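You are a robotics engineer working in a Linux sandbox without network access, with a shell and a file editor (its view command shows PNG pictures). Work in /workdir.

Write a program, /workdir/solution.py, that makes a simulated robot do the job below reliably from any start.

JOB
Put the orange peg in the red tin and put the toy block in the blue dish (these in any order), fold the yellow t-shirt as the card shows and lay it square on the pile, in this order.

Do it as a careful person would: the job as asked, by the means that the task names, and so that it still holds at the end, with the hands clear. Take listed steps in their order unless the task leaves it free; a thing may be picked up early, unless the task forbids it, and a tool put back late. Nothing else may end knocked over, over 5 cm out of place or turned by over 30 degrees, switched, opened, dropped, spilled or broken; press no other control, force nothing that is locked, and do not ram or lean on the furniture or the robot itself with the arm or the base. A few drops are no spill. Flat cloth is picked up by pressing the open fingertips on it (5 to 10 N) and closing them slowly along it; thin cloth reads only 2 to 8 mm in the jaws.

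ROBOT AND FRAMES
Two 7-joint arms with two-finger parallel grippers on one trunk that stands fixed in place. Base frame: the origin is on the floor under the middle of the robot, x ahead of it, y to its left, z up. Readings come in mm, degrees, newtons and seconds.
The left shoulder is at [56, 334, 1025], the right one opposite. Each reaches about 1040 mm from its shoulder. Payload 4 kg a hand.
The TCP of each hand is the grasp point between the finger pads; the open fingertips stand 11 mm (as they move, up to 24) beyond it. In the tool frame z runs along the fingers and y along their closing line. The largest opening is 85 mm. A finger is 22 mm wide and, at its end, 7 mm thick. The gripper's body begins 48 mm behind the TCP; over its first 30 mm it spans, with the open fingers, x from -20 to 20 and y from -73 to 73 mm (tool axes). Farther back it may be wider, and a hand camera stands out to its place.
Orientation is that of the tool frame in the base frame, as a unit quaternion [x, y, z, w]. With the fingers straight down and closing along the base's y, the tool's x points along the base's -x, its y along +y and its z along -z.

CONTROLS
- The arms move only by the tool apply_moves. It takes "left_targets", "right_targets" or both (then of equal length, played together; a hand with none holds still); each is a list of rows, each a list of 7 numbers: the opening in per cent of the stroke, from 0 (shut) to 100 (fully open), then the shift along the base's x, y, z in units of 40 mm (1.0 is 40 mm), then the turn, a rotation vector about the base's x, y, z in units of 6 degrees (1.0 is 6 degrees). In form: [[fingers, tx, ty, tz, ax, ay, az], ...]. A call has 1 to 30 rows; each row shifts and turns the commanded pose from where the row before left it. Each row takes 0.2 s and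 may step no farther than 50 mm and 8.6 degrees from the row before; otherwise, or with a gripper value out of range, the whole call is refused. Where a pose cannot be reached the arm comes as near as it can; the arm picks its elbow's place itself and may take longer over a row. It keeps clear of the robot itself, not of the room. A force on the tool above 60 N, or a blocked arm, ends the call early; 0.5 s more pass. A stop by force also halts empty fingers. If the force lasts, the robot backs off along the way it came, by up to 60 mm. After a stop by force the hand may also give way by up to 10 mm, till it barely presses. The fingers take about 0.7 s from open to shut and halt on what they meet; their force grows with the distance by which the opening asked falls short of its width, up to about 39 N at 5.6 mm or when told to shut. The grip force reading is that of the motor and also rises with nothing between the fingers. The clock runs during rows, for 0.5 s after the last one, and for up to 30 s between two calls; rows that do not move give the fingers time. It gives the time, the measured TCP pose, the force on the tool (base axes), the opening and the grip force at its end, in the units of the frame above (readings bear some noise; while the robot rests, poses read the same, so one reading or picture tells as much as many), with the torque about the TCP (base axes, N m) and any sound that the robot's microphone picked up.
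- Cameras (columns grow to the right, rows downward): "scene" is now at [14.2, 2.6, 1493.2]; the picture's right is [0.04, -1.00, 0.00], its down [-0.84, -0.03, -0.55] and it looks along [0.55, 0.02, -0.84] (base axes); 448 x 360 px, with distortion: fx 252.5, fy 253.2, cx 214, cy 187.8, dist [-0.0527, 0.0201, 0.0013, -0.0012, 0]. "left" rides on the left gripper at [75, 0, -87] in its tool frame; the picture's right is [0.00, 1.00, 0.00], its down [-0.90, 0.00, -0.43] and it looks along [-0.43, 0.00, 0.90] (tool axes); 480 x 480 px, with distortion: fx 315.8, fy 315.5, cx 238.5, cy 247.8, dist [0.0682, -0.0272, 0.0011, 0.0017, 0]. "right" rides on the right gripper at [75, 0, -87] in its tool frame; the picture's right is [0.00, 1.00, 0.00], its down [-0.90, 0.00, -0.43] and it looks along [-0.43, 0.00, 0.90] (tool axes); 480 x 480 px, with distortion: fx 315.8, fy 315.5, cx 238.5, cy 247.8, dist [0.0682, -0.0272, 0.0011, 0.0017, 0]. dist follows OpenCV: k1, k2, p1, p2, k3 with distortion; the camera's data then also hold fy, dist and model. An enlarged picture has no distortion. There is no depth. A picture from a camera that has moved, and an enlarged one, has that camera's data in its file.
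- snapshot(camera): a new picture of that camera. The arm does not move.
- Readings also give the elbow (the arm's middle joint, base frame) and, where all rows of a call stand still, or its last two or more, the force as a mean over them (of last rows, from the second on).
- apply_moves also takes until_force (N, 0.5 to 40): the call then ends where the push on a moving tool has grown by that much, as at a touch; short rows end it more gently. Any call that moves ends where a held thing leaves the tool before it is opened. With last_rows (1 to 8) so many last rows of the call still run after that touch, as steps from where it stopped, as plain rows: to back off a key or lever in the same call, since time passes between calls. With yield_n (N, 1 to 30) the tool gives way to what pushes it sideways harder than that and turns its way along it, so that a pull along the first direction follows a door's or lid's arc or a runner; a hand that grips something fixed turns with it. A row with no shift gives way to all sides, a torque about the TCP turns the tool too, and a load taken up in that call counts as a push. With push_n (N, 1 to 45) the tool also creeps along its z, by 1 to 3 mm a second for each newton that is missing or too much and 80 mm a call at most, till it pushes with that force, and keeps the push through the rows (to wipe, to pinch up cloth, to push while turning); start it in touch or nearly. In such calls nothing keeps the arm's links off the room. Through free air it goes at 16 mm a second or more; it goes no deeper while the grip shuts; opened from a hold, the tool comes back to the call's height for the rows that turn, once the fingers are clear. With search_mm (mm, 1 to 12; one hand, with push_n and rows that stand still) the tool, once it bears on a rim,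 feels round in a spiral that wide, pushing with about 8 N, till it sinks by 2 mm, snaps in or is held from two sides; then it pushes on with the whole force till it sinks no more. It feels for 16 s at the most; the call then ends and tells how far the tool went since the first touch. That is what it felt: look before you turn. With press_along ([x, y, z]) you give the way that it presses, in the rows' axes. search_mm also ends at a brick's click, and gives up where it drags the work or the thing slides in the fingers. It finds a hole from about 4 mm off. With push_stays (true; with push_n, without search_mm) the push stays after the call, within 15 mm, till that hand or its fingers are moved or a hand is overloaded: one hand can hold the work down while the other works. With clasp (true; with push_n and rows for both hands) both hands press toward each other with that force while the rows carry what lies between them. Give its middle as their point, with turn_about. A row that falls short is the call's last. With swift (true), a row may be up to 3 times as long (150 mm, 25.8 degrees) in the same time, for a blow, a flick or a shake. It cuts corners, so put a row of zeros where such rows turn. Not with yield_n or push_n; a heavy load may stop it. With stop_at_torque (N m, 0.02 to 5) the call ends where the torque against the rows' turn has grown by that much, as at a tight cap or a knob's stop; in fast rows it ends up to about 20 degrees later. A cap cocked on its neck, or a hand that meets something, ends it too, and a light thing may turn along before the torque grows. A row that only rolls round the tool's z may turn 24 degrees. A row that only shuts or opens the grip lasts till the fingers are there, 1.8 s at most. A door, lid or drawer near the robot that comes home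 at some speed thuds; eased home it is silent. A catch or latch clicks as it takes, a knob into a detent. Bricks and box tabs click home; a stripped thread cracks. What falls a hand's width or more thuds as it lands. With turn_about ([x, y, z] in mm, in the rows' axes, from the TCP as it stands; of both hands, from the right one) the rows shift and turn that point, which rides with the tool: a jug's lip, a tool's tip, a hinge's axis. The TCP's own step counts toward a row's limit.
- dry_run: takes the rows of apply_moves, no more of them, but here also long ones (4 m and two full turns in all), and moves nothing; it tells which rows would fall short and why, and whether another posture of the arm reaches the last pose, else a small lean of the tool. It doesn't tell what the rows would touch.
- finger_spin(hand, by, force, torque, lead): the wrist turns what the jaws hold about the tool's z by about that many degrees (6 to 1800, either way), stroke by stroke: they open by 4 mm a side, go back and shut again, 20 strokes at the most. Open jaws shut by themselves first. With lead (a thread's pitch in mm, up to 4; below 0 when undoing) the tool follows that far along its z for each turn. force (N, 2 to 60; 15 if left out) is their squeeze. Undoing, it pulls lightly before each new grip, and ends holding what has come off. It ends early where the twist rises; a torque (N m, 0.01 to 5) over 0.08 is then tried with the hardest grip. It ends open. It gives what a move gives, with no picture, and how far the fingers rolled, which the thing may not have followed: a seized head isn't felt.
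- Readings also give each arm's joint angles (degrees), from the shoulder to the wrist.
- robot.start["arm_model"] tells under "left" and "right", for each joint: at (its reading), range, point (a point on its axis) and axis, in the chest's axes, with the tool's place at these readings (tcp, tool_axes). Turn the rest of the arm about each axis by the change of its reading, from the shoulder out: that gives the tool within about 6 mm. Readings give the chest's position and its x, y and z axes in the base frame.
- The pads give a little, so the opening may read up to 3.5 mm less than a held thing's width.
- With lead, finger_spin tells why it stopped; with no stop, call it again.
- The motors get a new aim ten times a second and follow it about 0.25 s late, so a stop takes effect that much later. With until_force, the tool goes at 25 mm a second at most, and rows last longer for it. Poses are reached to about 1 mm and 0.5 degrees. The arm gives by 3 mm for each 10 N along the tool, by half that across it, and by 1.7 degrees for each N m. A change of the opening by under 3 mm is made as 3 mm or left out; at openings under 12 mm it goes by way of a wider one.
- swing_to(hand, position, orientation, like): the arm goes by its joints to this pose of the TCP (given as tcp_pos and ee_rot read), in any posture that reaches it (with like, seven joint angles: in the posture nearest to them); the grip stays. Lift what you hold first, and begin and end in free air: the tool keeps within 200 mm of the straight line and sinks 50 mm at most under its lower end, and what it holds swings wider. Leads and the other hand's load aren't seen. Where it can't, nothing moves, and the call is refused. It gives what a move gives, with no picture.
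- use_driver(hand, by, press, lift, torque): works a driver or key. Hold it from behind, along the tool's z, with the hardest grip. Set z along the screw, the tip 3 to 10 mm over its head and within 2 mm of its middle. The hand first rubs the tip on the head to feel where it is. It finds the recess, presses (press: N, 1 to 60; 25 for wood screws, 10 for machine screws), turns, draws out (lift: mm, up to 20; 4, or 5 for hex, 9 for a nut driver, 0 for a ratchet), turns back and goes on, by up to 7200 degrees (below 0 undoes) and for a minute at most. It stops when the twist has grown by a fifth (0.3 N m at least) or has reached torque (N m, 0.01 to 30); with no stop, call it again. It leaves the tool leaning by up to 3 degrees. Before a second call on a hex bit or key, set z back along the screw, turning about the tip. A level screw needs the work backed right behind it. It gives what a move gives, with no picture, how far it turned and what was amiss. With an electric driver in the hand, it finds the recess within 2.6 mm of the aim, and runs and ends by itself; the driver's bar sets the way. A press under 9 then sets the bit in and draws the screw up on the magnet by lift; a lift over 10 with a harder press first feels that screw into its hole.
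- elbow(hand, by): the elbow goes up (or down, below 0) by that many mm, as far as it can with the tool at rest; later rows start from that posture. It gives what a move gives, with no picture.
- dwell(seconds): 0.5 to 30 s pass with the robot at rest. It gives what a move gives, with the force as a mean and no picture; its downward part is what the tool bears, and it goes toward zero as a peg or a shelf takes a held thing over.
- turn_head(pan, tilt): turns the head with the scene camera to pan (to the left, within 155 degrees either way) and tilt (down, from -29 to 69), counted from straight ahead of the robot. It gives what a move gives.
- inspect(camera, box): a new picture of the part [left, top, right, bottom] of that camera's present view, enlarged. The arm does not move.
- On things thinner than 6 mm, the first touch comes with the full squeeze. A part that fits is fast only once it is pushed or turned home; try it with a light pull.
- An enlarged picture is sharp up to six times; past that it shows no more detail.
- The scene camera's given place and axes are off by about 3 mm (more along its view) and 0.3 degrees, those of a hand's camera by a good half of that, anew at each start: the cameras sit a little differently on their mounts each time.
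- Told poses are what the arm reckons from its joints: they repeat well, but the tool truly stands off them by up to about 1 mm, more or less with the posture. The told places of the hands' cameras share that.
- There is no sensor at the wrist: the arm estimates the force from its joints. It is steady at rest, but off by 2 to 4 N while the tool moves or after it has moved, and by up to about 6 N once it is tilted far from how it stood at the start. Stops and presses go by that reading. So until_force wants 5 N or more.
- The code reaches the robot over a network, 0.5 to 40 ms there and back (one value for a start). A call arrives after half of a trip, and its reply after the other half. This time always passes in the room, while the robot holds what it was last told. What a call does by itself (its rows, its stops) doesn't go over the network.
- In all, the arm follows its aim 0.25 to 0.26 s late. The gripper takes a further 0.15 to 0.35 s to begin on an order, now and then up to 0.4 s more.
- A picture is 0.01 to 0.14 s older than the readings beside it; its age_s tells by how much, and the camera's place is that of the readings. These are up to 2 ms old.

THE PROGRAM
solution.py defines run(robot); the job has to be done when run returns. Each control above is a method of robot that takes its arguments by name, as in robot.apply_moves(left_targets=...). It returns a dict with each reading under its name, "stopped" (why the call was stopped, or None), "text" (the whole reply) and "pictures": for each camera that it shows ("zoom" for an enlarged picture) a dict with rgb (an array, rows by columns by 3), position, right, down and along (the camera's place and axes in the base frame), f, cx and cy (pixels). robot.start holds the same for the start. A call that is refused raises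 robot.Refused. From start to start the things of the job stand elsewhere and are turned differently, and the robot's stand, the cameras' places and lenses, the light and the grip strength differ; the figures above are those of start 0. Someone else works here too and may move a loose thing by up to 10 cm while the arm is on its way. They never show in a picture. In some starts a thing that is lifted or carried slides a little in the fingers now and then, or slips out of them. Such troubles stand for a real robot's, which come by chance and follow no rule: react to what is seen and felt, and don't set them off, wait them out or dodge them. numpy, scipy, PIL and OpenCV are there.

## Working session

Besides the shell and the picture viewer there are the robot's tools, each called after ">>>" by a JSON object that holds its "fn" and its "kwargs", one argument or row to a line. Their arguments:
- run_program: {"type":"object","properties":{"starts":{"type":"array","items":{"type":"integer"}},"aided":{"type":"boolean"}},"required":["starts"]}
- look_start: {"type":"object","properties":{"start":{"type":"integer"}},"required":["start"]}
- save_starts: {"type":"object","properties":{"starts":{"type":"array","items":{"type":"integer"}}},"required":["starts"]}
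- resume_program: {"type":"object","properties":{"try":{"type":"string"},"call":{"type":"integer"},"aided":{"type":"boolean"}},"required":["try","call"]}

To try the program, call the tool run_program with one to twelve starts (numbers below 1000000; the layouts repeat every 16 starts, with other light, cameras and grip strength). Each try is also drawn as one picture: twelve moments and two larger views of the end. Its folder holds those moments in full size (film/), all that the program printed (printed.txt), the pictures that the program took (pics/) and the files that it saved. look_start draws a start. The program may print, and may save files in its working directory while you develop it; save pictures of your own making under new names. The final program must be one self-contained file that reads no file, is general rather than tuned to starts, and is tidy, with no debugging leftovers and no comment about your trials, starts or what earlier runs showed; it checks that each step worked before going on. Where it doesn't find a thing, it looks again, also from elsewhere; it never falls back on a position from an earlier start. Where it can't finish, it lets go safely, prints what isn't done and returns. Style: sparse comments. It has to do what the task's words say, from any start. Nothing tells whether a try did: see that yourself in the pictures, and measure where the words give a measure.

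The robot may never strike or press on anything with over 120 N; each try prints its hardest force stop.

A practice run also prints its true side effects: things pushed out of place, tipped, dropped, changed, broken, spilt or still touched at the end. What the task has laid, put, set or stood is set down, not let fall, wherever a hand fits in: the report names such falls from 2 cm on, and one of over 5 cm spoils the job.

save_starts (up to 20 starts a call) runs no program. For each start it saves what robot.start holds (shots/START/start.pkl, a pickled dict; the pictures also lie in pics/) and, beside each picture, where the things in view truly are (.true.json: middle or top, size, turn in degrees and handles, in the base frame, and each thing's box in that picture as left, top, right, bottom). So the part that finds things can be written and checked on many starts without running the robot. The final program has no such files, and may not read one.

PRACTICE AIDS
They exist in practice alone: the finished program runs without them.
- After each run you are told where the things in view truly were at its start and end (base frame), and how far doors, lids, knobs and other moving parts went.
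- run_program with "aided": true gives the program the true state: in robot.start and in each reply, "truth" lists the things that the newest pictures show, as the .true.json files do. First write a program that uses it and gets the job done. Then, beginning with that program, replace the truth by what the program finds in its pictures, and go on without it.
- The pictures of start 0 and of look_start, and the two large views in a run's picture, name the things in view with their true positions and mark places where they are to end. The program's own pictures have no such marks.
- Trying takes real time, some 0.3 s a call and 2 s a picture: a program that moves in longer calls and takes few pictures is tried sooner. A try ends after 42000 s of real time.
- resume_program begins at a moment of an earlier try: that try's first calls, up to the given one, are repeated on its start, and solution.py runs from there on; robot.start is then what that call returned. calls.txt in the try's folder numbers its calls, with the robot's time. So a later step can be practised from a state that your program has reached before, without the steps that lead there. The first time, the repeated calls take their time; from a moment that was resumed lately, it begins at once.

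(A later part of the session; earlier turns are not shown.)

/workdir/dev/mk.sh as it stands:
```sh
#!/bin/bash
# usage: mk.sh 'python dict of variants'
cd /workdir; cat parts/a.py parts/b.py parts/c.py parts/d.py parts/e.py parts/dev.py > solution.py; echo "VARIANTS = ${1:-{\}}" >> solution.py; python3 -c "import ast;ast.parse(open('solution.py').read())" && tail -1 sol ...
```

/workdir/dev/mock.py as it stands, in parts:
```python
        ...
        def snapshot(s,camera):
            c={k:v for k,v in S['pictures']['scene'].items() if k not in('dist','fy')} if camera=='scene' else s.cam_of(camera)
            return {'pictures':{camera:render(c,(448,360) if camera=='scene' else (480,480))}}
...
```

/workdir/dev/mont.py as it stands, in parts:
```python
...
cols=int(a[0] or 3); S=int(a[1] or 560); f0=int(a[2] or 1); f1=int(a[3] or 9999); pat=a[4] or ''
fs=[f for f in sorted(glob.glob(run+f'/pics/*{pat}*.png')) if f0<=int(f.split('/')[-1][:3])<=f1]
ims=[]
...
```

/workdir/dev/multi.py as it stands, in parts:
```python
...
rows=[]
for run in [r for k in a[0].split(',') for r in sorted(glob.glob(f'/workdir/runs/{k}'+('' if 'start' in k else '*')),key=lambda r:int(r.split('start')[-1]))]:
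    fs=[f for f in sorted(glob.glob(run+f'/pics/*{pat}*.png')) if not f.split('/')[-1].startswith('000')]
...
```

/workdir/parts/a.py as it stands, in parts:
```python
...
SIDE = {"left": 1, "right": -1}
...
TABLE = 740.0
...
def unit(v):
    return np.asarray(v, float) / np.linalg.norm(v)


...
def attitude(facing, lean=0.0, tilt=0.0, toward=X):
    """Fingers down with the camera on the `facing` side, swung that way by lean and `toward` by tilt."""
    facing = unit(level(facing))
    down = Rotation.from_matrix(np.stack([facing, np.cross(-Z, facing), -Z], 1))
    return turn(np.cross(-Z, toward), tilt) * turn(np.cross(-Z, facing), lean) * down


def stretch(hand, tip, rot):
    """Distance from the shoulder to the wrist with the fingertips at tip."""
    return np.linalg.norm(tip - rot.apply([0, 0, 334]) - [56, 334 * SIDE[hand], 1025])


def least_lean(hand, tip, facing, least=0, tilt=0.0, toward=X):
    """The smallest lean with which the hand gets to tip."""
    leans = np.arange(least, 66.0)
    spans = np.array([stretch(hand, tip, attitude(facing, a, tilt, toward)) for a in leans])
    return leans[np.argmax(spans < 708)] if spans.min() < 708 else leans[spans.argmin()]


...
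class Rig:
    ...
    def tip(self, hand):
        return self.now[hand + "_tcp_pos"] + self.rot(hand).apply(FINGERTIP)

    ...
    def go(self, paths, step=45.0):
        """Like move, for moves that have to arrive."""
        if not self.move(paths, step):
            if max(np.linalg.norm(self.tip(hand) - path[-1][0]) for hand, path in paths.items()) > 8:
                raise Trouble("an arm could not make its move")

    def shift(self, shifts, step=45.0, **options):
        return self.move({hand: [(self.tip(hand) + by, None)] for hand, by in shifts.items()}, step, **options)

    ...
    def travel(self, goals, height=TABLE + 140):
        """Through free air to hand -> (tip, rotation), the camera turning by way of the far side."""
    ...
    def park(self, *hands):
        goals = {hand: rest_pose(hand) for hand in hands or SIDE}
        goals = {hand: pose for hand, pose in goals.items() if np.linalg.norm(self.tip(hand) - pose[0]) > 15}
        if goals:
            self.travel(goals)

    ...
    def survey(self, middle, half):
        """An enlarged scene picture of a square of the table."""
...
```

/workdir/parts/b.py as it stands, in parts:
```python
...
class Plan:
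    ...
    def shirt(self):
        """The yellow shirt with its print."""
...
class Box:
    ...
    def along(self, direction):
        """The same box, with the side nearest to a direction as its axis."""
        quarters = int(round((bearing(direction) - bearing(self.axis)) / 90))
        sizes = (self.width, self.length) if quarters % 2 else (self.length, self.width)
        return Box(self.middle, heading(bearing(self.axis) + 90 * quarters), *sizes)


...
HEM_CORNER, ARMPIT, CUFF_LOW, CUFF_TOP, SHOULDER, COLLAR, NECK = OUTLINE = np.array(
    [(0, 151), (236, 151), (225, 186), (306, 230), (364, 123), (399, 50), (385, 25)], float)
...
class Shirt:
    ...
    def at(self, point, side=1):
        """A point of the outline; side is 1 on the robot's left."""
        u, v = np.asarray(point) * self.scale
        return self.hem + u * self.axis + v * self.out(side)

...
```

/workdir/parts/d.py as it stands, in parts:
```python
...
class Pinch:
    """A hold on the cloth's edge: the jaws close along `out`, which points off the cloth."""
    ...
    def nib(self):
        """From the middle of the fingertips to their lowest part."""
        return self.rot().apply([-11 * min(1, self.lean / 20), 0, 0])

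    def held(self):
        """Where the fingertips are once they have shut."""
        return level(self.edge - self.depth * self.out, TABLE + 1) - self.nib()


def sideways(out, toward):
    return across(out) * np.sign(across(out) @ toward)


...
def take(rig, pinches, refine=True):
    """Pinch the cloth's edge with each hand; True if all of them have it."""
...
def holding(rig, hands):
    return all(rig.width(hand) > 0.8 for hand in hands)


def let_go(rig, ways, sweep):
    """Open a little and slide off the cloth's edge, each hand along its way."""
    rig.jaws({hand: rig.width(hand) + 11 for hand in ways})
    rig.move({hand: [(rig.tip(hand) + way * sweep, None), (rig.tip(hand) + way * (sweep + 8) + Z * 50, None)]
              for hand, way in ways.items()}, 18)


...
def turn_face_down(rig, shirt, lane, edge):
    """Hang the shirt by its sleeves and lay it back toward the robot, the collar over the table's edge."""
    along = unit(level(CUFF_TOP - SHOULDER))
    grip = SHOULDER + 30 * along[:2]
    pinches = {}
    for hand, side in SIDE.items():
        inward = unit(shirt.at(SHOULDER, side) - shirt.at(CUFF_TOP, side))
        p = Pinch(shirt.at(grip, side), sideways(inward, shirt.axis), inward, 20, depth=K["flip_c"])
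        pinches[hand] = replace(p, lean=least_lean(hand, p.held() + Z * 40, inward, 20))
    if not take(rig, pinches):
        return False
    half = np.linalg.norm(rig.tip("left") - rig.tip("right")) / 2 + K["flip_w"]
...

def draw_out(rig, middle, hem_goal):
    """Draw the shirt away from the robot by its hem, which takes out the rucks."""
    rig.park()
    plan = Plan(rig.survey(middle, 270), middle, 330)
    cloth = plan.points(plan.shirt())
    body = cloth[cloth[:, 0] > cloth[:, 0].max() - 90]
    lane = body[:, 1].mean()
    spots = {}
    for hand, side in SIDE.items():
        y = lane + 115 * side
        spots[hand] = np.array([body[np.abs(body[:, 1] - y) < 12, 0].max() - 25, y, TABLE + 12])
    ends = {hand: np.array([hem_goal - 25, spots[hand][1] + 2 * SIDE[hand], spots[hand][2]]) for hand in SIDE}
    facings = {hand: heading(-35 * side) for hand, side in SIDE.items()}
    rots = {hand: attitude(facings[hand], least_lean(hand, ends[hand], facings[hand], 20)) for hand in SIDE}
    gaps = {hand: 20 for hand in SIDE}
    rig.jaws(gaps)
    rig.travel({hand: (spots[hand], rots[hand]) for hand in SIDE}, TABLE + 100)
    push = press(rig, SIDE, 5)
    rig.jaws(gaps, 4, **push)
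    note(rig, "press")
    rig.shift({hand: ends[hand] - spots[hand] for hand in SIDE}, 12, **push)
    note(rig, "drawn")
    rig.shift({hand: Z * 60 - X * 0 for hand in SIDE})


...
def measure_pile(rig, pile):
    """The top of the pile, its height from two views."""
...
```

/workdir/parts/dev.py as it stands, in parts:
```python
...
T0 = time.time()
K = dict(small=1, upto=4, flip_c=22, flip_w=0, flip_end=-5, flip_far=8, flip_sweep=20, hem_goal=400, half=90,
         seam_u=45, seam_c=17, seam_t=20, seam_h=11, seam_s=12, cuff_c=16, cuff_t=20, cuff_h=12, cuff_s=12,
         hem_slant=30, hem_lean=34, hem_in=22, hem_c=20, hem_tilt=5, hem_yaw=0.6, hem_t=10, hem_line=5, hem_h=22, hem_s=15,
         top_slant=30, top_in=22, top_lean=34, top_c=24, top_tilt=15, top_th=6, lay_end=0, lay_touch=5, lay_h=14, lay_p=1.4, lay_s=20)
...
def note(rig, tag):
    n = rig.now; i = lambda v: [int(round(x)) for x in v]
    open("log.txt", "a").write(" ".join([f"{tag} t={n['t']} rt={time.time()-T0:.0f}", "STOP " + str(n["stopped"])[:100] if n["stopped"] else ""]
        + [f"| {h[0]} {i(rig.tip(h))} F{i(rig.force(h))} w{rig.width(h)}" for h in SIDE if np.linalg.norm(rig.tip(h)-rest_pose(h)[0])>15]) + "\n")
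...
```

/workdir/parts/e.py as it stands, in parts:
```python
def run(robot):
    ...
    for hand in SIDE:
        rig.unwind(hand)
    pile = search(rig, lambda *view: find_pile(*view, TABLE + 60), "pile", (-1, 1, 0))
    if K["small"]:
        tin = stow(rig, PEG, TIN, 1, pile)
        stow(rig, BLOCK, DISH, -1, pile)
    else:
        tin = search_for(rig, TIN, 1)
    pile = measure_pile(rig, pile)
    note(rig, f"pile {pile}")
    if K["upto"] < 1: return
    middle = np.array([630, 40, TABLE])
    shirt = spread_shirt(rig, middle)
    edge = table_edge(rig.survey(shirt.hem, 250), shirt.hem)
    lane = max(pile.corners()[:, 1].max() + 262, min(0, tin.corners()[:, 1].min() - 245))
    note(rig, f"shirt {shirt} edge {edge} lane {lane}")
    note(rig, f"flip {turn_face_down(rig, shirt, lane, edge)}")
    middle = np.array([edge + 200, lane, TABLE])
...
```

View /tmp/a.png

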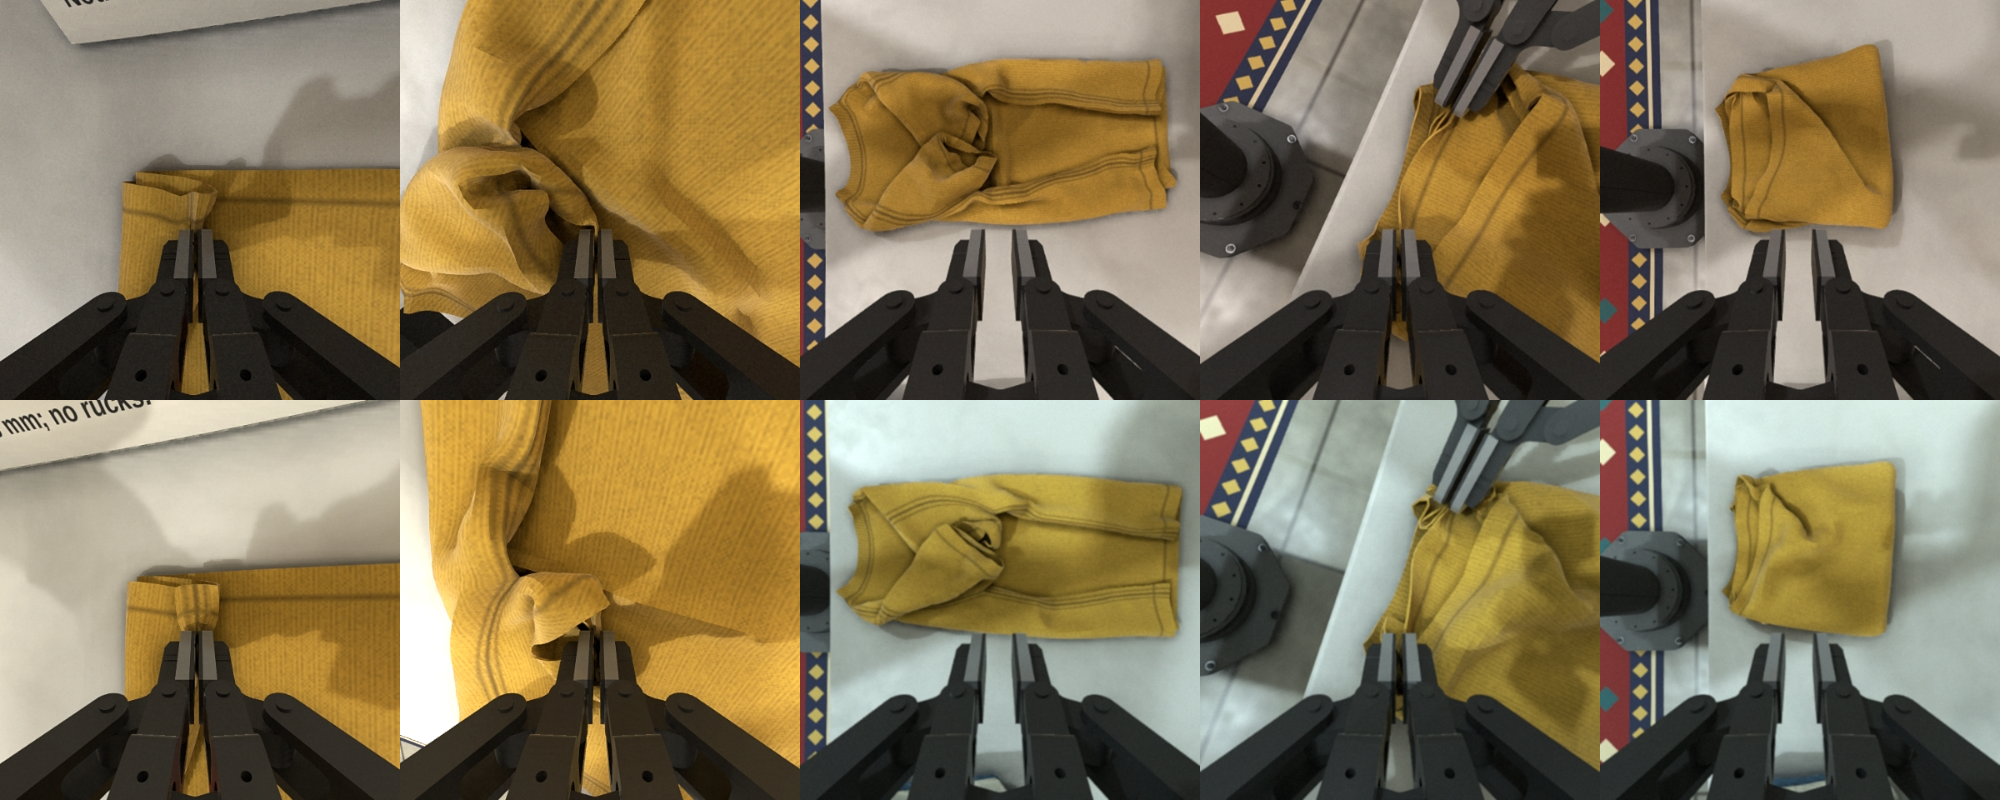

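```bash
cd /workdir; python3 - <<'E'
s=open('parts/d.py').read()
a=s.index("    grip = SHOULDER + 30"); b=s.index("def draw_out")
s=s[:a]+'''    grip = SHOULDER + K["flip_at"] * along[:2]
    pinches = {}
    for hand, side in SIDE.items():
        inward = unit(shirt.at(SHOULDER, side) - shirt.at(CUFF_TOP, side))
        p = Pinch(shirt.at(grip, side), sideways(inward, shirt.axis), inward, 20, depth=K["flip_c"], tilt=K["flip_tilt"])
        pinches[hand] = replace(p, lean=least_lean(hand, p.held() + Z * 40, inward, K["flip_lean"], p.tilt, -p.out))
    if not take(rig, pinches):
        return False
    nibs = [rig.tip(hand) + p.nib() for hand, p in pinches.items()]
    half = np.linalg.norm(nibs[0] - nibs[1]) / 2 + K["flip_w"]
    drop = np.mean([(nib - shirt.hem) @ shirt.axis for nib in nibs])
    near = edge + K["flip_end"]
    far = near + drop + K["flip_far"]

    def both(x, z, roll=K["flip_roll"], pitch=0, wider=0):
        while True:
            rots = {hand: attitude(-side * Y, roll, pitch) for hand, side in SIDE.items()}
            poses = {hand: ([x, lane + side * (half + wider), z] + rots[hand].apply([10, 0, 0]), rots[hand])
                     for hand, side in SIDE.items()}
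            if pitch > 60 or max(stretch(hand, *poses[hand]) for hand in SIDE) < 708:
                return poses
            pitch += 1

    top = TABLE + drop + K["flip_top"]
    poses = [{hand: (rig.tip(hand) - 15 * X + 55 * Z, None) for hand in SIDE},
             both(min(far - 70, 680), TABLE + 235), both(far - 40, top), both(far, top)]
    rig.go({hand: [pose[hand] for pose in poses] for hand in SIDE}, 35)
    note(rig, "hang")
    if K["pics"]: rig.survey(np.array([650, lane, 0]), 330)
    kept = holding(rig, SIDE)
    r, e = K["flip_roll"], K["flip_roll2"]
    d = (K["flip_far"] - 8) / 3
    poses = [both(far - 15, top - 18), both(far - 70 - d, TABLE + drop - 55), both(far - 140 - 2 * d, TABLE + drop - 125, (2 * r + e) / 3),
             both(near + 65, TABLE + 66, (r + 2 * e) / 3), both(near + 15, TABLE + 18, e, 5), both(near, TABLE + 8, e, K["flip_pitch"])]
    for part in ([poses[:3], poses[3:4], poses[4:]] if K["pics"] else [poses]):
        rig.go({hand: [pose[hand] for pose in part] for hand in SIDE}, K["flip_step"])
        if K["pics"]: rig.survey(np.array([600, lane, 0]), 280)
    note(rig, "low")
    let_go(rig, {hand: -X for hand in SIDE}, K["flip_sweep"])
    rig.shift({hand: 60 * X + 60 * Z for hand in SIDE})
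    return kept


'''+s[b:]
open('parts/d.py','w').write(s)
s=open('parts/dev.py').read()
s=s.replace('flip_c=22,','pics=0, flip_at=30, flip_tilt=3, flip_lean=20, flip_roll=20, flip_roll2=5, flip_pitch=8, flip_top=5, flip_step=30, flip_c=22,').replace('flip_w=0','flip_w=4')
open('parts/dev.py','w').write(s)
s=open('parts/e.py').read()
s=s.replace('''    pile = measure_pile(rig, pile)
''','''    if K["upto"] >= 4: pile = measure_pile(rig, pile)
''').replace('''    draw_out(rig''','''    if K["upto"] == 1:
        rig.park(); rig.survey(middle, 250)
        rig.travel({"right": (np.array([540, lane - 190, 790]), attitude(Y, 60))}); rig.snapshot("right"); return
    draw_out(rig''')
open('parts/e.py','w').write(s)
E
dev/mk.sh '{"all":dict(upto=1,small=0),0:dict(pics=1,flip_w=0),1:dict(flip_w=4),2:dict(flip_w=9),3:dict(flip_far=50),4:dict(flip_roll=48,flip_roll2=20),5:dict(flip_lean=5,flip_roll=5,flip_roll2=-10),6:dict(flip_at=55),7:dict(flip_at=55,flip_roll=38,flip_roll2=20,flip_far=40),8:dict(flip_at=42,flip_top=30,flip_far=25),9:dict(flip_c=30,flip_pitch=20,flip_roll2=0,flip_end=30),10:dict(flip_step=10),11:dict(flip_step=49)}'; python3 dev/mock.py 1 | tail -2
```

```text
VARIANTS = {"all":dict(upto=1,small=0),0:dict(pics=1,flip_w=0),1:dict(flip_w=4),2:dict(flip_w=9),3:dict(flip_far=50),4:dict(flip_roll=48,flip_roll2=20),5:dict(flip_lean=5,flip_roll=5,flip_roll2=-10),6:dict(flip_at=55),7:dict(flip_at=55,flip_roll=38,flip_roll2=20,flip_far=40),8:dict(flip_at=42,flip_top=30,flip_far=25),9:dict(flip_c=30,flip_pitch=20,flip_roll2=0,flip_end=30),10:dict(flip_step=10),11:dict(flip_step=49)}
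  pile   L 543-543 R 564-564 near 481 cam 179..179 
  flip   L 318-707 R 318-707 near 129 cam -94..0 
```

>>> {"fn": "run_program", "kwargs": {
  "starts": [1,17,33,49,65,81,97,113,129,145,161,177]
}}

```text
start 1: the program ran to its end; ended at 47 s after 33 calls; force stops 0; side effects: kt pile is still touched; picture: runs/014_start1/film.png
truly, at the start (base frame, mm): orange peg middle [466.0, 226.0, 748.0], turned 7.0 degrees; red tin top [501.0, 402.0, 744.0], turned -116.0 degrees; toy block middle [700.0, -307.0, 756.0], turned -131.0 degrees; blue dish top [695.0, -420.0, 744.0], turned -90.0 degrees; yellow t-shirt middle [625.0, -10.0, 742.0], its own corners (two of the hem, then the upper outer ends) [[420.0, 141.0, 742.0], [420.0, -161.0, 743.0], [726.0, -240.0, 743.0], [726.0, 220.0, 743.0]], the middle of its top edge [805.0, -10.0, 742.0], 100% lying open; folded green t-shirt middle [531.0, -380.0, 791.0], turned -90.0 degrees; folded cream t-shirt middle [532.0, -375.0, 770.0], turned -89.0 degrees; folded blue t-shirt middle [527.0, -381.0, 750.0], turned -91.0 degrees; red tin middle [501.0, 402.0, 760.0], turned -116.0 degrees; blue dish middle [695.0, -420.0, 750.0], turned -90.0 degrees
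truly, at the end (base frame, mm): orange peg middle [466.0, 226.0, 748.0], turned 7.0 degrees; red tin top [501.0, 402.0, 744.0], turned -116.0 degrees; toy block middle [700.0, -307.0, 756.0], turned -131.0 degrees; yellow t-shirt middle [514.0, 8.0, 744.0], its own corners (two of the hem, then the upper outer ends) [[658.0, 149.0, 742.0], [697.0, -132.0, 751.0], [436.0, -177.0, 741.0], [419.0, 196.0, 741.0]], the middle of its top edge [380.0, 0.0, 701.0], 87% lying open; folded cream t-shirt middle [532.0, -375.0, 770.0], turned -89.0 degrees; folded green t-shirt middle [531.0, -380.0, 789.0], turned -90.0 degrees; folded blue t-shirt middle [527.0, -381.0, 750.0], turned -91.0 degrees; blue dish middle [695.0, -420.0, 750.0], turned -90.0 degrees; red tin middle [501.0, 402.0, 760.0], turned -116.0 degrees; folding card middle [955.0, -78.0, 873.0], turned -89.0 degrees

start 17: the program ran to its end; ended at 51 s after 27 calls; force stops 0; side effects: kt pile is still touched; picture: runs/014_start17/film.png
truly, at the start (base frame, mm): orange peg middle [466.0, 226.0, 748.0], turned 7.0 degrees; red tin top [501.0, 402.0, 744.0], turned -116.0 degrees; toy block middle [700.0, -307.0, 756.0], turned -131.0 degrees; blue dish top [695.0, -420.0, 744.0], turned -90.0 degrees; yellow t-shirt middle [625.0, -10.0, 742.0], its own corners (two of the hem, then the upper outer ends) [[420.0, 141.0, 742.0], [420.0, -161.0, 743.0], [726.0, -240.0, 743.0], [726.0, 220.0, 743.0]], the middle of its top edge [805.0, -10.0, 742.0], 100% lying open; red tin middle [501.0, 402.0, 760.0], turned -116.0 degrees; folded green t-shirt middle [531.0, -380.0, 791.0], turned -90.0 degrees; folded cream t-shirt middle [532.0, -375.0, 770.0], turned -89.0 degrees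; folded blue t-shirt middle [527.0, -381.0, 750.0], turned -91.0 degrees
truly, at the end (base frame, mm): orange peg middle [466.0, 226.0, 748.0], turned 7.0 degrees; red tin top [501.0, 402.0, 744.0], turned -116.0 degrees; toy block middle [700.0, -307.0, 756.0], turned -131.0 degrees; yellow t-shirt middle [515.0, -3.0, 744.0], its own corners (two of the hem, then the upper outer ends) [[703.0, 148.0, 742.0], [699.0, -142.0, 751.0], [450.0, -191.0, 741.0], [421.0, 201.0, 748.0]], the middle of its top edge [382.0, -11.0, 709.0], 89% lying open; folded cream t-shirt middle [532.0, -375.0, 770.0], turned -89.0 degrees; folded green t-shirt middle [531.0, -380.0, 790.0], turned -90.0 degrees; folded blue t-shirt middle [527.0, -381.0, 750.0], turned -91.0 degrees; blue dish middle [695.0, -420.0, 750.0], turned -90.0 degrees; red tin middle [501.0, 402.0, 760.0], turned -116.0 degrees; folding card middle [955.0, -78.0, 873.0], turned -89.0 degrees

start 33: the program ran to its end; ended at 45 s after 27 calls; force stops 0; side effects: kt pile is still touched; picture: runs/014_start33/film.png
truly, at the start (base frame, mm): orange peg middle [466.0, 226.0, 748.0], turned 7.0 degrees; red tin top [501.0, 402.0, 744.0], turned -116.0 degrees; toy block middle [700.0, -307.0, 756.0], turned -131.0 degrees; blue dish top [695.0, -420.0, 744.0], turned -90.0 degrees; yellow t-shirt middle [625.0, -10.0, 742.0], its own corners (two of the hem, then the upper outer ends) [[420.0, 141.0, 742.0], [420.0, -161.0, 743.0], [726.0, -240.0, 743.0], [726.0, 220.0, 743.0]], the middle of its top edge [805.0, -10.0, 742.0], 100% lying open; folded green t-shirt middle [530.0, -380.0, 791.0], turned -90.0 degrees; folded cream t-shirt middle [532.0, -375.0, 770.0],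 turned -89.0 degrees; folded blue t-shirt middle [527.0, -381.0, 750.0], turned -91.0 degrees; red tin middle [501.0, 402.0, 760.0], turned -116.0 degrees; blue dish middle [695.0, -420.0, 750.0], turned -90.0 degrees
truly, at the end (base frame, mm): orange peg middle [466.0, 226.0, 748.0], turned 7.0 degrees; red tin top [501.0, 402.0, 744.0], turned -116.0 degrees; toy block middle [700.0, -307.0, 756.0], turned -131.0 degrees; yellow t-shirt middle [502.0, 1.0, 739.0], its own corners (two of the hem, then the upper outer ends) [[681.0, 164.0, 742.0], [705.0, -121.0, 752.0], [451.0, -216.0, 753.0], [382.0, 204.0, 724.0]], the middle of its top edge [386.0, -23.0, 684.0], 87% lying open; folded cream t-shirt middle [532.0, -375.0, 770.0], turned -89.0 degrees; folded green t-shirt middle [531.0, -380.0, 790.0], turned -90.0 degrees; folded blue t-shirt middle [527.0, -381.0, 750.0], turned -91.0 degrees; blue dish middle [695.0, -420.0, 750.0], turned -90.0 degrees; red tin middle [501.0, 402.0, 760.0], turned -116.0 degrees; folding card middle [955.0, -78.0, 873.0], turned -89.0 degrees

start 49: the program ran to its end; ended at 45 s after 27 calls; force stops 0; side effects: kt pile is still touched; picture: runs/014_start49/film.png
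truly, at the start (base frame, mm): orange peg middle [466.0, 226.0, 748.0], turned 7.0 degrees; red tin top [501.0, 402.0, 744.0], turned -116.0 degrees; toy block middle [700.0, -307.0, 756.0], turned -131.0 degrees; blue dish top [695.0, -420.0, 744.0], turned -90.0 degrees; yellow t-shirt middle [625.0, -10.0, 742.0], its own corners (two of the hem, then the upper outer ends) [[420.0, 141.0, 742.0], [420.0, -161.0, 743.0], [726.0, -240.0, 743.0], [726.0, 220.0, 743.0]], the middle of its top edge [805.0, -10.0, 742.0], 100% lying open; folded green t-shirt middle [530.0, -380.0, 791.0], turned -90.0 degrees; folded cream t-shirt middle [532.0, -375.0, 770.0], turned -89.0 degrees; red tin middle [501.0, 402.0, 760.0], turned -116.0 degrees; folded blue t-shirt middle [527.0, -381.0, 750.0], turned -91.0 degrees; blue dish middle [695.0, -420.0, 750.0], turned -90.0 degrees
truly, at the end (base frame, mm): orange peg middle [466.0, 226.0, 748.0], turned 7.0 degrees; red tin top [501.0, 402.0, 744.0], turned -116.0 degrees; toy block middle [700.0, -307.0, 756.0], turned -131.0 degrees; yellow t-shirt middle [524.0, 1.0, 745.0], its own corners (two of the hem, then the upper outer ends) [[707.0, 147.0, 741.0], [707.0, -144.0, 742.0], [455.0, -174.0, 741.0], [441.0, 190.0, 741.0]], the middle of its top edge [380.0, -3.0, 720.0], 91% lying open; folded cream t-shirt middle [532.0, -375.0, 770.0], turned -89.0 degrees; folded green t-shirt middle [531.0, -380.0, 790.0], turned -90.0 degrees; folded blue t-shirt middle [527.0, -381.0, 750.0], turned -91.0 degrees; blue dish middle [695.0, -420.0, 750.0], turned -90.0 degrees; red tin middle [501.0, 402.0, 760.0], turned -116.0 degrees; folding card middle [955.0, -78.0, 873.0], turned -89.0 degrees

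start 65: the program ran to its end; ended at 46 s after 27 calls; force stops 0; side effects: kt pile is still touched; picture: runs/014_start65/film.png
truly, at the start (base frame, mm): orange peg middle [466.0, 226.0, 748.0], turned 7.0 degrees; red tin top [501.0, 402.0, 744.0], turned -116.0 degrees; toy block middle [700.0, -307.0, 756.0], turned -131.0 degrees; blue dish top [695.0, -420.0, 744.0], turned -90.0 degrees; yellow t-shirt middle [625.0, -10.0, 742.0], its own corners (two of the hem, then the upper outer ends) [[420.0, 141.0, 742.0], [420.0, -161.0, 743.0], [726.0, -240.0, 743.0], [726.0, 220.0, 743.0]], the middle of its top edge [805.0, -10.0, 742.0], 100% lying open; folded green t-shirt middle [531.0, -380.0, 791.0], turned -90.0 degrees; folded cream t-shirt middle [532.0, -375.0, 770.0], turned -89.0 degrees; folded blue t-shirt middle [527.0, -381.0, 750.0], turned -91.0 degrees; blue dish middle [695.0, -420.0, 750.0], turned -90.0 degrees; red tin middle [501.0, 402.0, 760.0], turned -116.0 degrees
truly, at the end (base frame, mm): orange peg middle [466.0, 226.0, 748.0], turned 7.0 degrees; red tin top [501.0, 402.0, 744.0], turned -116.0 degrees; toy block middle [700.0, -307.0, 756.0], turned -131.0 degrees; yellow t-shirt middle [524.0, -2.0, 745.0], its own corners (two of the hem, then the upper outer ends) [[675.0, 136.0, 741.0], [692.0, -145.0, 742.0], [446.0, -198.0, 741.0], [448.0, 190.0, 741.0]], the middle of its top edge [379.0, -5.0, 716.0], 89% lying open; folded cream t-shirt middle [532.0, -375.0, 770.0], turned -89.0 degrees; folded green t-shirt middle [531.0, -380.0, 790.0], turned -90.0 degrees; folded blue t-shirt middle [527.0, -381.0, 750.0], turned -91.0 degrees; blue dish middle [695.0, -420.0, 750.0], turned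 -90.0 degrees; red tin middle [501.0, 402.0, 760.0], turned -116.0 degrees; folding card middle [955.0, -78.0, 873.0], turned -89.0 degrees

start 81: the program ran to its end; ended at 46 s after 27 calls; force stops 0; side effects: kt pile is still touched; picture: runs/014_start81/film.png
truly, at the start (base frame, mm): orange peg middle [466.0, 226.0, 748.0], turned 7.0 degrees; red tin top [501.0, 402.0, 744.0], turned -116.0 degrees; toy block middle [700.0, -307.0, 756.0], turned -131.0 degrees; blue dish top [695.0, -420.0, 744.0], turned -90.0 degrees; yellow t-shirt middle [625.0, -10.0, 742.0], its own corners (two of the hem, then the upper outer ends) [[420.0, 141.0, 742.0], [420.0, -161.0, 743.0], [726.0, -240.0, 743.0], [726.0, 220.0, 743.0]], the middle of its top edge [805.0, -10.0, 742.0], 100% lying open; folded green t-shirt middle [531.0, -380.0, 791.0], turned -90.0 degrees; folded cream t-shirt middle [532.0, -375.0, 770.0], turned -89.0 degrees; red tin middle [501.0, 402.0, 760.0], turned -116.0 degrees; folded blue t-shirt middle [527.0, -381.0, 750.0], turned -91.0 degrees; blue dish middle [695.0, -420.0, 750.0], turned -90.0 degrees
truly, at the end (base frame, mm): orange peg middle [466.0, 226.0, 748.0], turned 7.0 degrees; red tin top [501.0, 402.0, 744.0], turned -116.0 degrees; toy block middle [700.0, -307.0, 756.0], turned -131.0 degrees; yellow t-shirt middle [516.0, 2.0, 745.0], its own corners (two of the hem, then the upper outer ends) [[692.0, 142.0, 742.0], [675.0, -127.0, 746.0], [447.0, -176.0, 741.0], [428.0, 190.0, 741.0]], the middle of its top edge [382.0, -3.0, 712.0], 86% lying open; folded cream t-shirt middle [532.0, -375.0, 770.0], turned -89.0 degrees; folded green t-shirt middle [531.0, -380.0, 789.0],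 turned -90.0 degrees; folded blue t-shirt middle [527.0, -381.0, 750.0], turned -91.0 degrees; blue dish middle [695.0, -420.0, 750.0], turned -90.0 degrees; red tin middle [501.0, 402.0, 760.0], turned -116.0 degrees; folding card middle [955.0, -78.0, 873.0], turned -89.0 degrees

start 97: the program ran to its end; ended at 44 s after 27 calls; force stops 0; side effects: kt pile is still touched; picture: runs/014_start97/film.png
truly, at the start (base frame, mm): orange peg middle [466.0, 226.0, 748.0], turned 7.0 degrees; red tin top [501.0, 402.0, 744.0], turned -116.0 degrees; toy block middle [700.0, -307.0, 756.0], turned -131.0 degrees; blue dish top [695.0, -420.0, 744.0], turned -90.0 degrees; yellow t-shirt middle [625.0, -10.0, 742.0], its own corners (two of the hem, then the upper outer ends) [[420.0, 141.0, 742.0], [420.0, -161.0, 743.0], [726.0, -240.0, 743.0], [726.0, 220.0, 743.0]], the middle of its top edge [805.0, -10.0, 742.0], 100% lying open; folded green t-shirt middle [530.0, -380.0, 791.0], turned -90.0 degrees; folded cream t-shirt middle [532.0, -375.0, 770.0], turned -89.0 degrees; folded blue t-shirt middle [527.0, -381.0, 750.0], turned -91.0 degrees; red tin middle [501.0, 402.0, 760.0], turned -116.0 degrees; blue dish middle [695.0, -420.0, 750.0], turned -90.0 degrees
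truly, at the end (base frame, mm): orange peg middle [466.0, 226.0, 748.0], turned 7.0 degrees; red tin top [501.0, 402.0, 744.0], turned -116.0 degrees; toy block middle [700.0, -307.0, 756.0], turned -131.0 degrees; yellow t-shirt middle [499.0, -5.0, 739.0], its own corners (two of the hem, then the upper outer ends) [[689.0, 146.0, 742.0], [697.0, -144.0, 742.0], [410.0, -213.0, 741.0], [398.0, 208.0, 751.0]], the middle of its top edge [382.0, -11.0, 681.0], 88% lying open; folded cream t-shirt middle [532.0, -375.0, 770.0], turned -89.0 degrees; folded green t-shirt middle [531.0, -380.0, 790.0], turned -90.0 degrees; folded blue t-shirt middle [527.0, -381.0, 750.0], turned -91.0 degrees; blue dish middle [695.0, -420.0, 750.0], turned -90.0 degrees; red tin middle [501.0, 402.0, 760.0], turned -116.0 degrees; folding card middle [955.0, -78.0, 873.0], turned -89.0 degrees

start 113: the program ran to its end; ended at 46 s after 27 calls; force stops 0; side effects: kt pile is still touched; picture: runs/014_start113/film.png
truly, at the start (base frame, mm): orange peg middle [466.0, 226.0, 748.0], turned 7.0 degrees; red tin top [501.0, 402.0, 744.0], turned -116.0 degrees; toy block middle [700.0, -307.0, 756.0], turned -131.0 degrees; blue dish top [695.0, -420.0, 744.0], turned -90.0 degrees; yellow t-shirt middle [625.0, -10.0, 742.0], its own corners (two of the hem, then the upper outer ends) [[420.0, 141.0, 742.0], [420.0, -161.0, 743.0], [726.0, -240.0, 743.0], [726.0, 220.0, 743.0]], the middle of its top edge [805.0, -10.0, 742.0], 100% lying open; folded green t-shirt middle [530.0, -380.0, 791.0], turned -90.0 degrees; folded cream t-shirt middle [532.0, -375.0, 770.0], turned -89.0 degrees; folded blue t-shirt middle [527.0, -381.0, 750.0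], turned -91.0 degrees; red tin middle [501.0, 402.0, 760.0], turned -116.0 degrees; blue dish middle [695.0, -420.0, 750.0], turned -90.0 degrees
truly, at the end (base frame, mm): orange peg middle [466.0, 226.0, 748.0], turned 7.0 degrees; red tin top [501.0, 402.0, 744.0], turned -116.0 degrees; toy block middle [700.0, -307.0, 756.0], turned -131.0 degrees; yellow t-shirt middle [502.0, -2.0, 740.0], its own corners (two of the hem, then the upper outer ends) [[702.0, 143.0, 743.0], [683.0, -144.0, 741.0], [388.0, -222.0, 746.0], [420.0, 213.0, 763.0]], the middle of its top edge [384.0, 2.0, 687.0], 89% lying open; folded cream t-shirt middle [532.0, -375.0, 770.0], turned -89.0 degrees; folded green t-shirt middle [530.0, -380.0, 790.0], turned -90.0 degrees; folded blue t-shirt middle [527.0, -381.0, 750.0], turned -91.0 degrees; blue dish middle [695.0, -420.0, 750.0], turned -90.0 degrees; red tin middle [501.0, 402.0, 760.0], turned -116.0 degrees; folding card middle [955.0, -78.0, 873.0], turned -89.0 degrees

start 129: the program ran to its end; ended at 47 s after 27 calls; force stops 0; side effects: kt pile is still touched; picture: runs/014_start129/film.png
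truly, at the start (base frame, mm): orange peg middle [466.0, 226.0, 748.0], turned 7.0 degrees; red tin top [501.0, 402.0, 744.0], turned -116.0 degrees; toy block middle [700.0, -307.0, 756.0], turned -131.0 degrees; blue dish top [695.0, -420.0, 744.0], turned -90.0 degrees; yellow t-shirt middle [625.0, -10.0, 742.0], its own corners (two of the hem, then the upper outer ends) [[420.0, 141.0, 742.0], [420.0, -161.0, 743.0], [726.0, -240.0, 743.0], [726.0, 220.0, 743.0]], the middle of its top edge [805.0, -10.0, 742.0], 100% lying open; folded green t-shirt middle [530.0, -380.0, 791.0], turned -90.0 degrees; folded cream t-shirt middle [532.0, -375.0, 770.0], turned -89.0 degrees; red tin middle [501.0, 402.0, 760.0], turned -116.0 degrees; folded blue t-shirt middle [527.0, -381.0, 750.0], turned -91.0 degrees
truly, at the end (base frame, mm): orange peg middle [466.0, 226.0, 748.0], turned 7.0 degrees; red tin top [501.0, 402.0, 744.0], turned -116.0 degrees; toy block middle [700.0, -307.0, 756.0], turned -131.0 degrees; yellow t-shirt middle [516.0, -1.0, 743.0], its own corners (two of the hem, then the upper outer ends) [[709.0, 142.0, 748.0], [711.0, -142.0, 751.0], [431.0, -220.0, 753.0], [425.0, 205.0, 755.0]], the middle of its top edge [381.0, -4.0, 715.0], 93% lying open; folded cream t-shirt middle [532.0, -375.0, 770.0], turned -89.0 degrees; folded green t-shirt middle [531.0, -380.0, 790.0], turned -90.0 degrees; folded blue t-shirt middle [527.0, -381.0, 750.0], turned -91.0 degrees; blue dish middle [695.0, -420.0, 750.0], turned -90.0 degrees; red tin middle [501.0, 402.0, 760.0], turned -116.0 degrees; folding card middle [955.0, -78.0, 873.0], turned -89.0 degrees

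start 145: the program ran to its end; ended at 46 s after 27 calls; force stops 0; side effects: kt pile is still touched; picture: runs/014_start145/film.png
truly, at the start (base frame, mm): orange peg middle [466.0, 226.0, 748.0], turned 7.0 degrees; red tin top [501.0, 402.0, 744.0], turned -116.0 degrees; toy block middle [700.0, -307.0, 756.0], turned -131.0 degrees; blue dish top [695.0, -420.0, 744.0], turned -90.0 degrees; yellow t-shirt middle [625.0, -10.0, 742.0], its own corners (two of the hem, then the upper outer ends) [[420.0, 141.0, 742.0], [420.0, -161.0, 743.0], [726.0, -240.0, 743.0], [726.0, 220.0, 743.0]], the middle of its top edge [805.0, -10.0, 742.0], 100% lying open; folded green t-shirt middle [530.0, -380.0, 791.0], turned -90.0 degrees; folded cream t-shirt middle [532.0, -375.0, 770.0], turned -89.0 degrees; folded blue t-shirt middle [527.0, -381.0, 750.0], turned -91.0 degrees; red tin middle [501.0, 402.0, 760.0], turned -116.0 degrees; blue dish middle [695.0, -420.0, 750.0], turned -90.0 degrees
truly, at the end (base frame, mm): orange peg middle [466.0, 226.0, 748.0], turned 7.0 degrees; red tin top [501.0, 402.0, 744.0], turned -116.0 degrees; toy block middle [700.0, -307.0, 756.0], turned -131.0 degrees; yellow t-shirt middle [543.0, 1.0, 744.0], its own corners (two of the hem, then the upper outer ends) [[720.0, 154.0, 742.0], [700.0, -137.0, 742.0], [451.0, -225.0, 750.0], [447.0, 214.0, 766.0]], the middle of its top edge [379.0, -5.0, 730.0], 96% lying open; folded cream t-shirt middle [532.0, -375.0, 770.0], turned -89.0 degrees; folded green t-shirt middle [531.0, -380.0, 790.0], turned -90.0 degrees; folded blue t-shirt middle [527.0, -381.0, 750.0], turned -91.0 degrees; blue dish middle [695.0, -420.0, 750.0], turned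 -90.0 degrees; red tin middle [501.0, 402.0, 760.0], turned -116.0 degrees; folding card middle [955.0, -78.0, 873.0], turned -89.0 degrees

start 161: the program ran to its end; ended at 52 s after 28 calls; force stops 0; side effects: kt pile is still touched; picture: runs/014_start161/film.png
truly, at the start (base frame, mm): orange peg middle [466.0, 226.0, 748.0], turned 7.0 degrees; red tin top [501.0, 402.0, 744.0], turned -116.0 degrees; toy block middle [700.0, -307.0, 756.0], turned -131.0 degrees; blue dish top [695.0, -420.0, 744.0], turned -90.0 degrees; yellow t-shirt middle [625.0, -10.0, 742.0], its own corners (two of the hem, then the upper outer ends) [[420.0, 141.0, 742.0], [420.0, -161.0, 743.0], [726.0, -240.0, 743.0], [726.0, 220.0, 743.0]], the middle of its top edge [805.0, -10.0, 742.0], 100% lying open; folded green t-shirt middle [531.0, -380.0, 791.0], turned -90.0 degrees; folded cream t-shirt middle [532.0, -375.0, 770.0], turned -89.0 degrees; folded blue t-shirt middle [527.0, -381.0, 750.0], turned -91.0 degrees; red tin middle [501.0, 402.0, 760.0], turned -116.0 degrees; blue dish middle [695.0, -420.0, 750.0], turned -90.0 degrees
truly, at the end (base frame, mm): orange peg middle [466.0, 226.0, 748.0], turned 7.0 degrees; red tin top [501.0, 402.0, 744.0], turned -116.0 degrees; toy block middle [700.0, -307.0, 756.0], turned -131.0 degrees; yellow t-shirt middle [518.0, 3.0, 744.0], its own corners (two of the hem, then the upper outer ends) [[702.0, 155.0, 742.0], [687.0, -137.0, 742.0], [447.0, -195.0, 741.0], [428.0, 189.0, 741.0]], the middle of its top edge [383.0, -4.0, 714.0], 89% lying open; folded cream t-shirt middle [532.0, -375.0, 770.0], turned -89.0 degrees; folded green t-shirt middle [531.0, -380.0, 789.0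], turned -90.0 degrees; folded blue t-shirt middle [527.0, -381.0, 750.0], turned -91.0 degrees; blue dish middle [695.0, -420.0, 750.0], turned -90.0 degrees; red tin middle [501.0, 402.0, 760.0], turned -116.0 degrees; folding card middle [955.0, -78.0, 873.0], turned -89.0 degrees

start 177: the program ran to its end; ended at 45 s after 27 calls; force stops 0; side effects: kt pile is still touched; picture: runs/014_start177/film.png
truly, at the start (base frame, mm): orange peg middle [466.0, 226.0, 748.0], turned 7.0 degrees; red tin top [501.0, 402.0, 744.0], turned -116.0 degrees; toy block middle [700.0, -307.0, 756.0], turned -131.0 degrees; blue dish top [695.0, -420.0, 744.0], turned -90.0 degrees; yellow t-shirt middle [625.0, -10.0, 742.0], its own corners (two of the hem, then the upper outer ends) [[420.0, 141.0, 742.0], [420.0, -161.0, 743.0], [726.0, -240.0, 743.0], [726.0, 220.0, 743.0]], the middle of its top edge [805.0, -10.0, 742.0], 100% lying open; folded green t-shirt middle [530.0, -380.0, 791.0], turned -90.0 degrees; folded cream t-shirt middle [532.0, -375.0, 770.0], turned -89.0 degrees; folded blue t-shirt middle [527.0, -381.0, 750.0], turned -91.0 degrees; red tin middle [501.0, 402.0, 760.0], turned -116.0 degrees; blue dish middle [695.0, -420.0, 750.0], turned -90.0 degrees
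truly, at the end (base frame, mm): orange peg middle [466.0, 226.0, 748.0], turned 7.0 degrees; red tin top [501.0, 402.0, 744.0], turned -116.0 degrees; toy block middle [700.0, -307.0, 756.0], turned -131.0 degrees; yellow t-shirt middle [504.0, 13.0, 740.0], its own corners (two of the hem, then the upper outer ends) [[699.0, 155.0, 742.0], [694.0, -133.0, 752.0], [417.0, -203.0, 751.0], [406.0, 230.0, 746.0]], the middle of its top edge [384.0, 14.0, 687.0], 88% lying open; folded cream t-shirt middle [532.0, -375.0, 770.0], turned -89.0 degrees; folded green t-shirt middle [530.0, -380.0, 790.0], turned -90.0 degrees; folded blue t-shirt middle [527.0, -381.0, 750.0], turned -91.0 degrees; blue dish middle [695.0, -420.0, 750.0], turned -90.0 degrees; red tin middle [501.0, 402.0, 760.0], turned -116.0 degrees; folding card middle [955.0, -78.0, 873.0], turned -89.0 degrees
```

```bash
cd /workdir; cat > dev/grid.py <<'E'
import sys,glob,cv2,numpy as np
# usage: grid.py RUN pattern picks cols width [crop l,t,r,b fractions]
run,pat,picks,cols,W=sys.argv[1:6]; cols=int(cols); W=int(W)
crop=[float(v) for v in sys.argv[6].split(',')] if len(sys.argv)>6 else [0,0,1,1]
ims=[]
for r in [r for k in run.split(',') for r in sorted(glob.glob(f'/workdir/runs/{k}'+('' if 'start' in k else '*')),key=lambda r:int(r.split('start')[-1]))]:
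    fs=[f for f in sorted(glob.glob(r+f'/pics/*{pat}*.png')) if not f.split('/')[-1].startswith('000')]
    for i in map(int,picks.split(',')):
        im=cv2.imread(fs[i]) if -len(fs)<=i<len(fs) else np.zeros((358,448,3),np.uint8); h,w=im.shape[:2]
        im=im[int(crop[1]*h):int(crop[3]*h),int(crop[0]*w):int(crop[2]*w)]
        im=cv2.convertScaleAbs(im,alpha=min(2,225/max(1,np.percentile(im[...,2],97))))
        im=cv2.resize(im,(W,int(W*im.shape[0]/im.shape[1])),interpolation=cv2.INTER_CUBIC)
        cv2.putText(im,r.split('start')[-1],(4,14),0,0.55,(255,0,255),2); ims.append(im)
H=max(i.shape[0] for i in ims); ims=[cv2.copyMakeBorder(i,0,H-i.shape[0],0,0,0) for i in ims]
while len(ims)%cols: ims.append(ims[0]*0)
cv2.imwrite('/tmp/a.png',np.vstack([np.hstack(ims[i:i+cols]) for i in range(0,len(ims),cols)]))
E
python3 dev/grid.py 014 zoom -1 4 490 0.05,0.22,0.95,1; cp /tmp/a.png /tmp/b.png; python3 dev/grid.py 014_start1 zoom -5,-4,-3,-2 4 490; cp /tmp/a.png /tmp/c.png; python3 dev/grid.py 014_start1,014_start49,014_start129,014_start145 right -1 4 490 0,0,1,0.65; python3 -c "
import cv2,numpy as np
cv2.imwrite('/tmp/a.png',np.vstack([cv2.imread('/tmp/c.png'),cv2.imread('/tmp/a.png')]))"
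```

```text
(no output)
```

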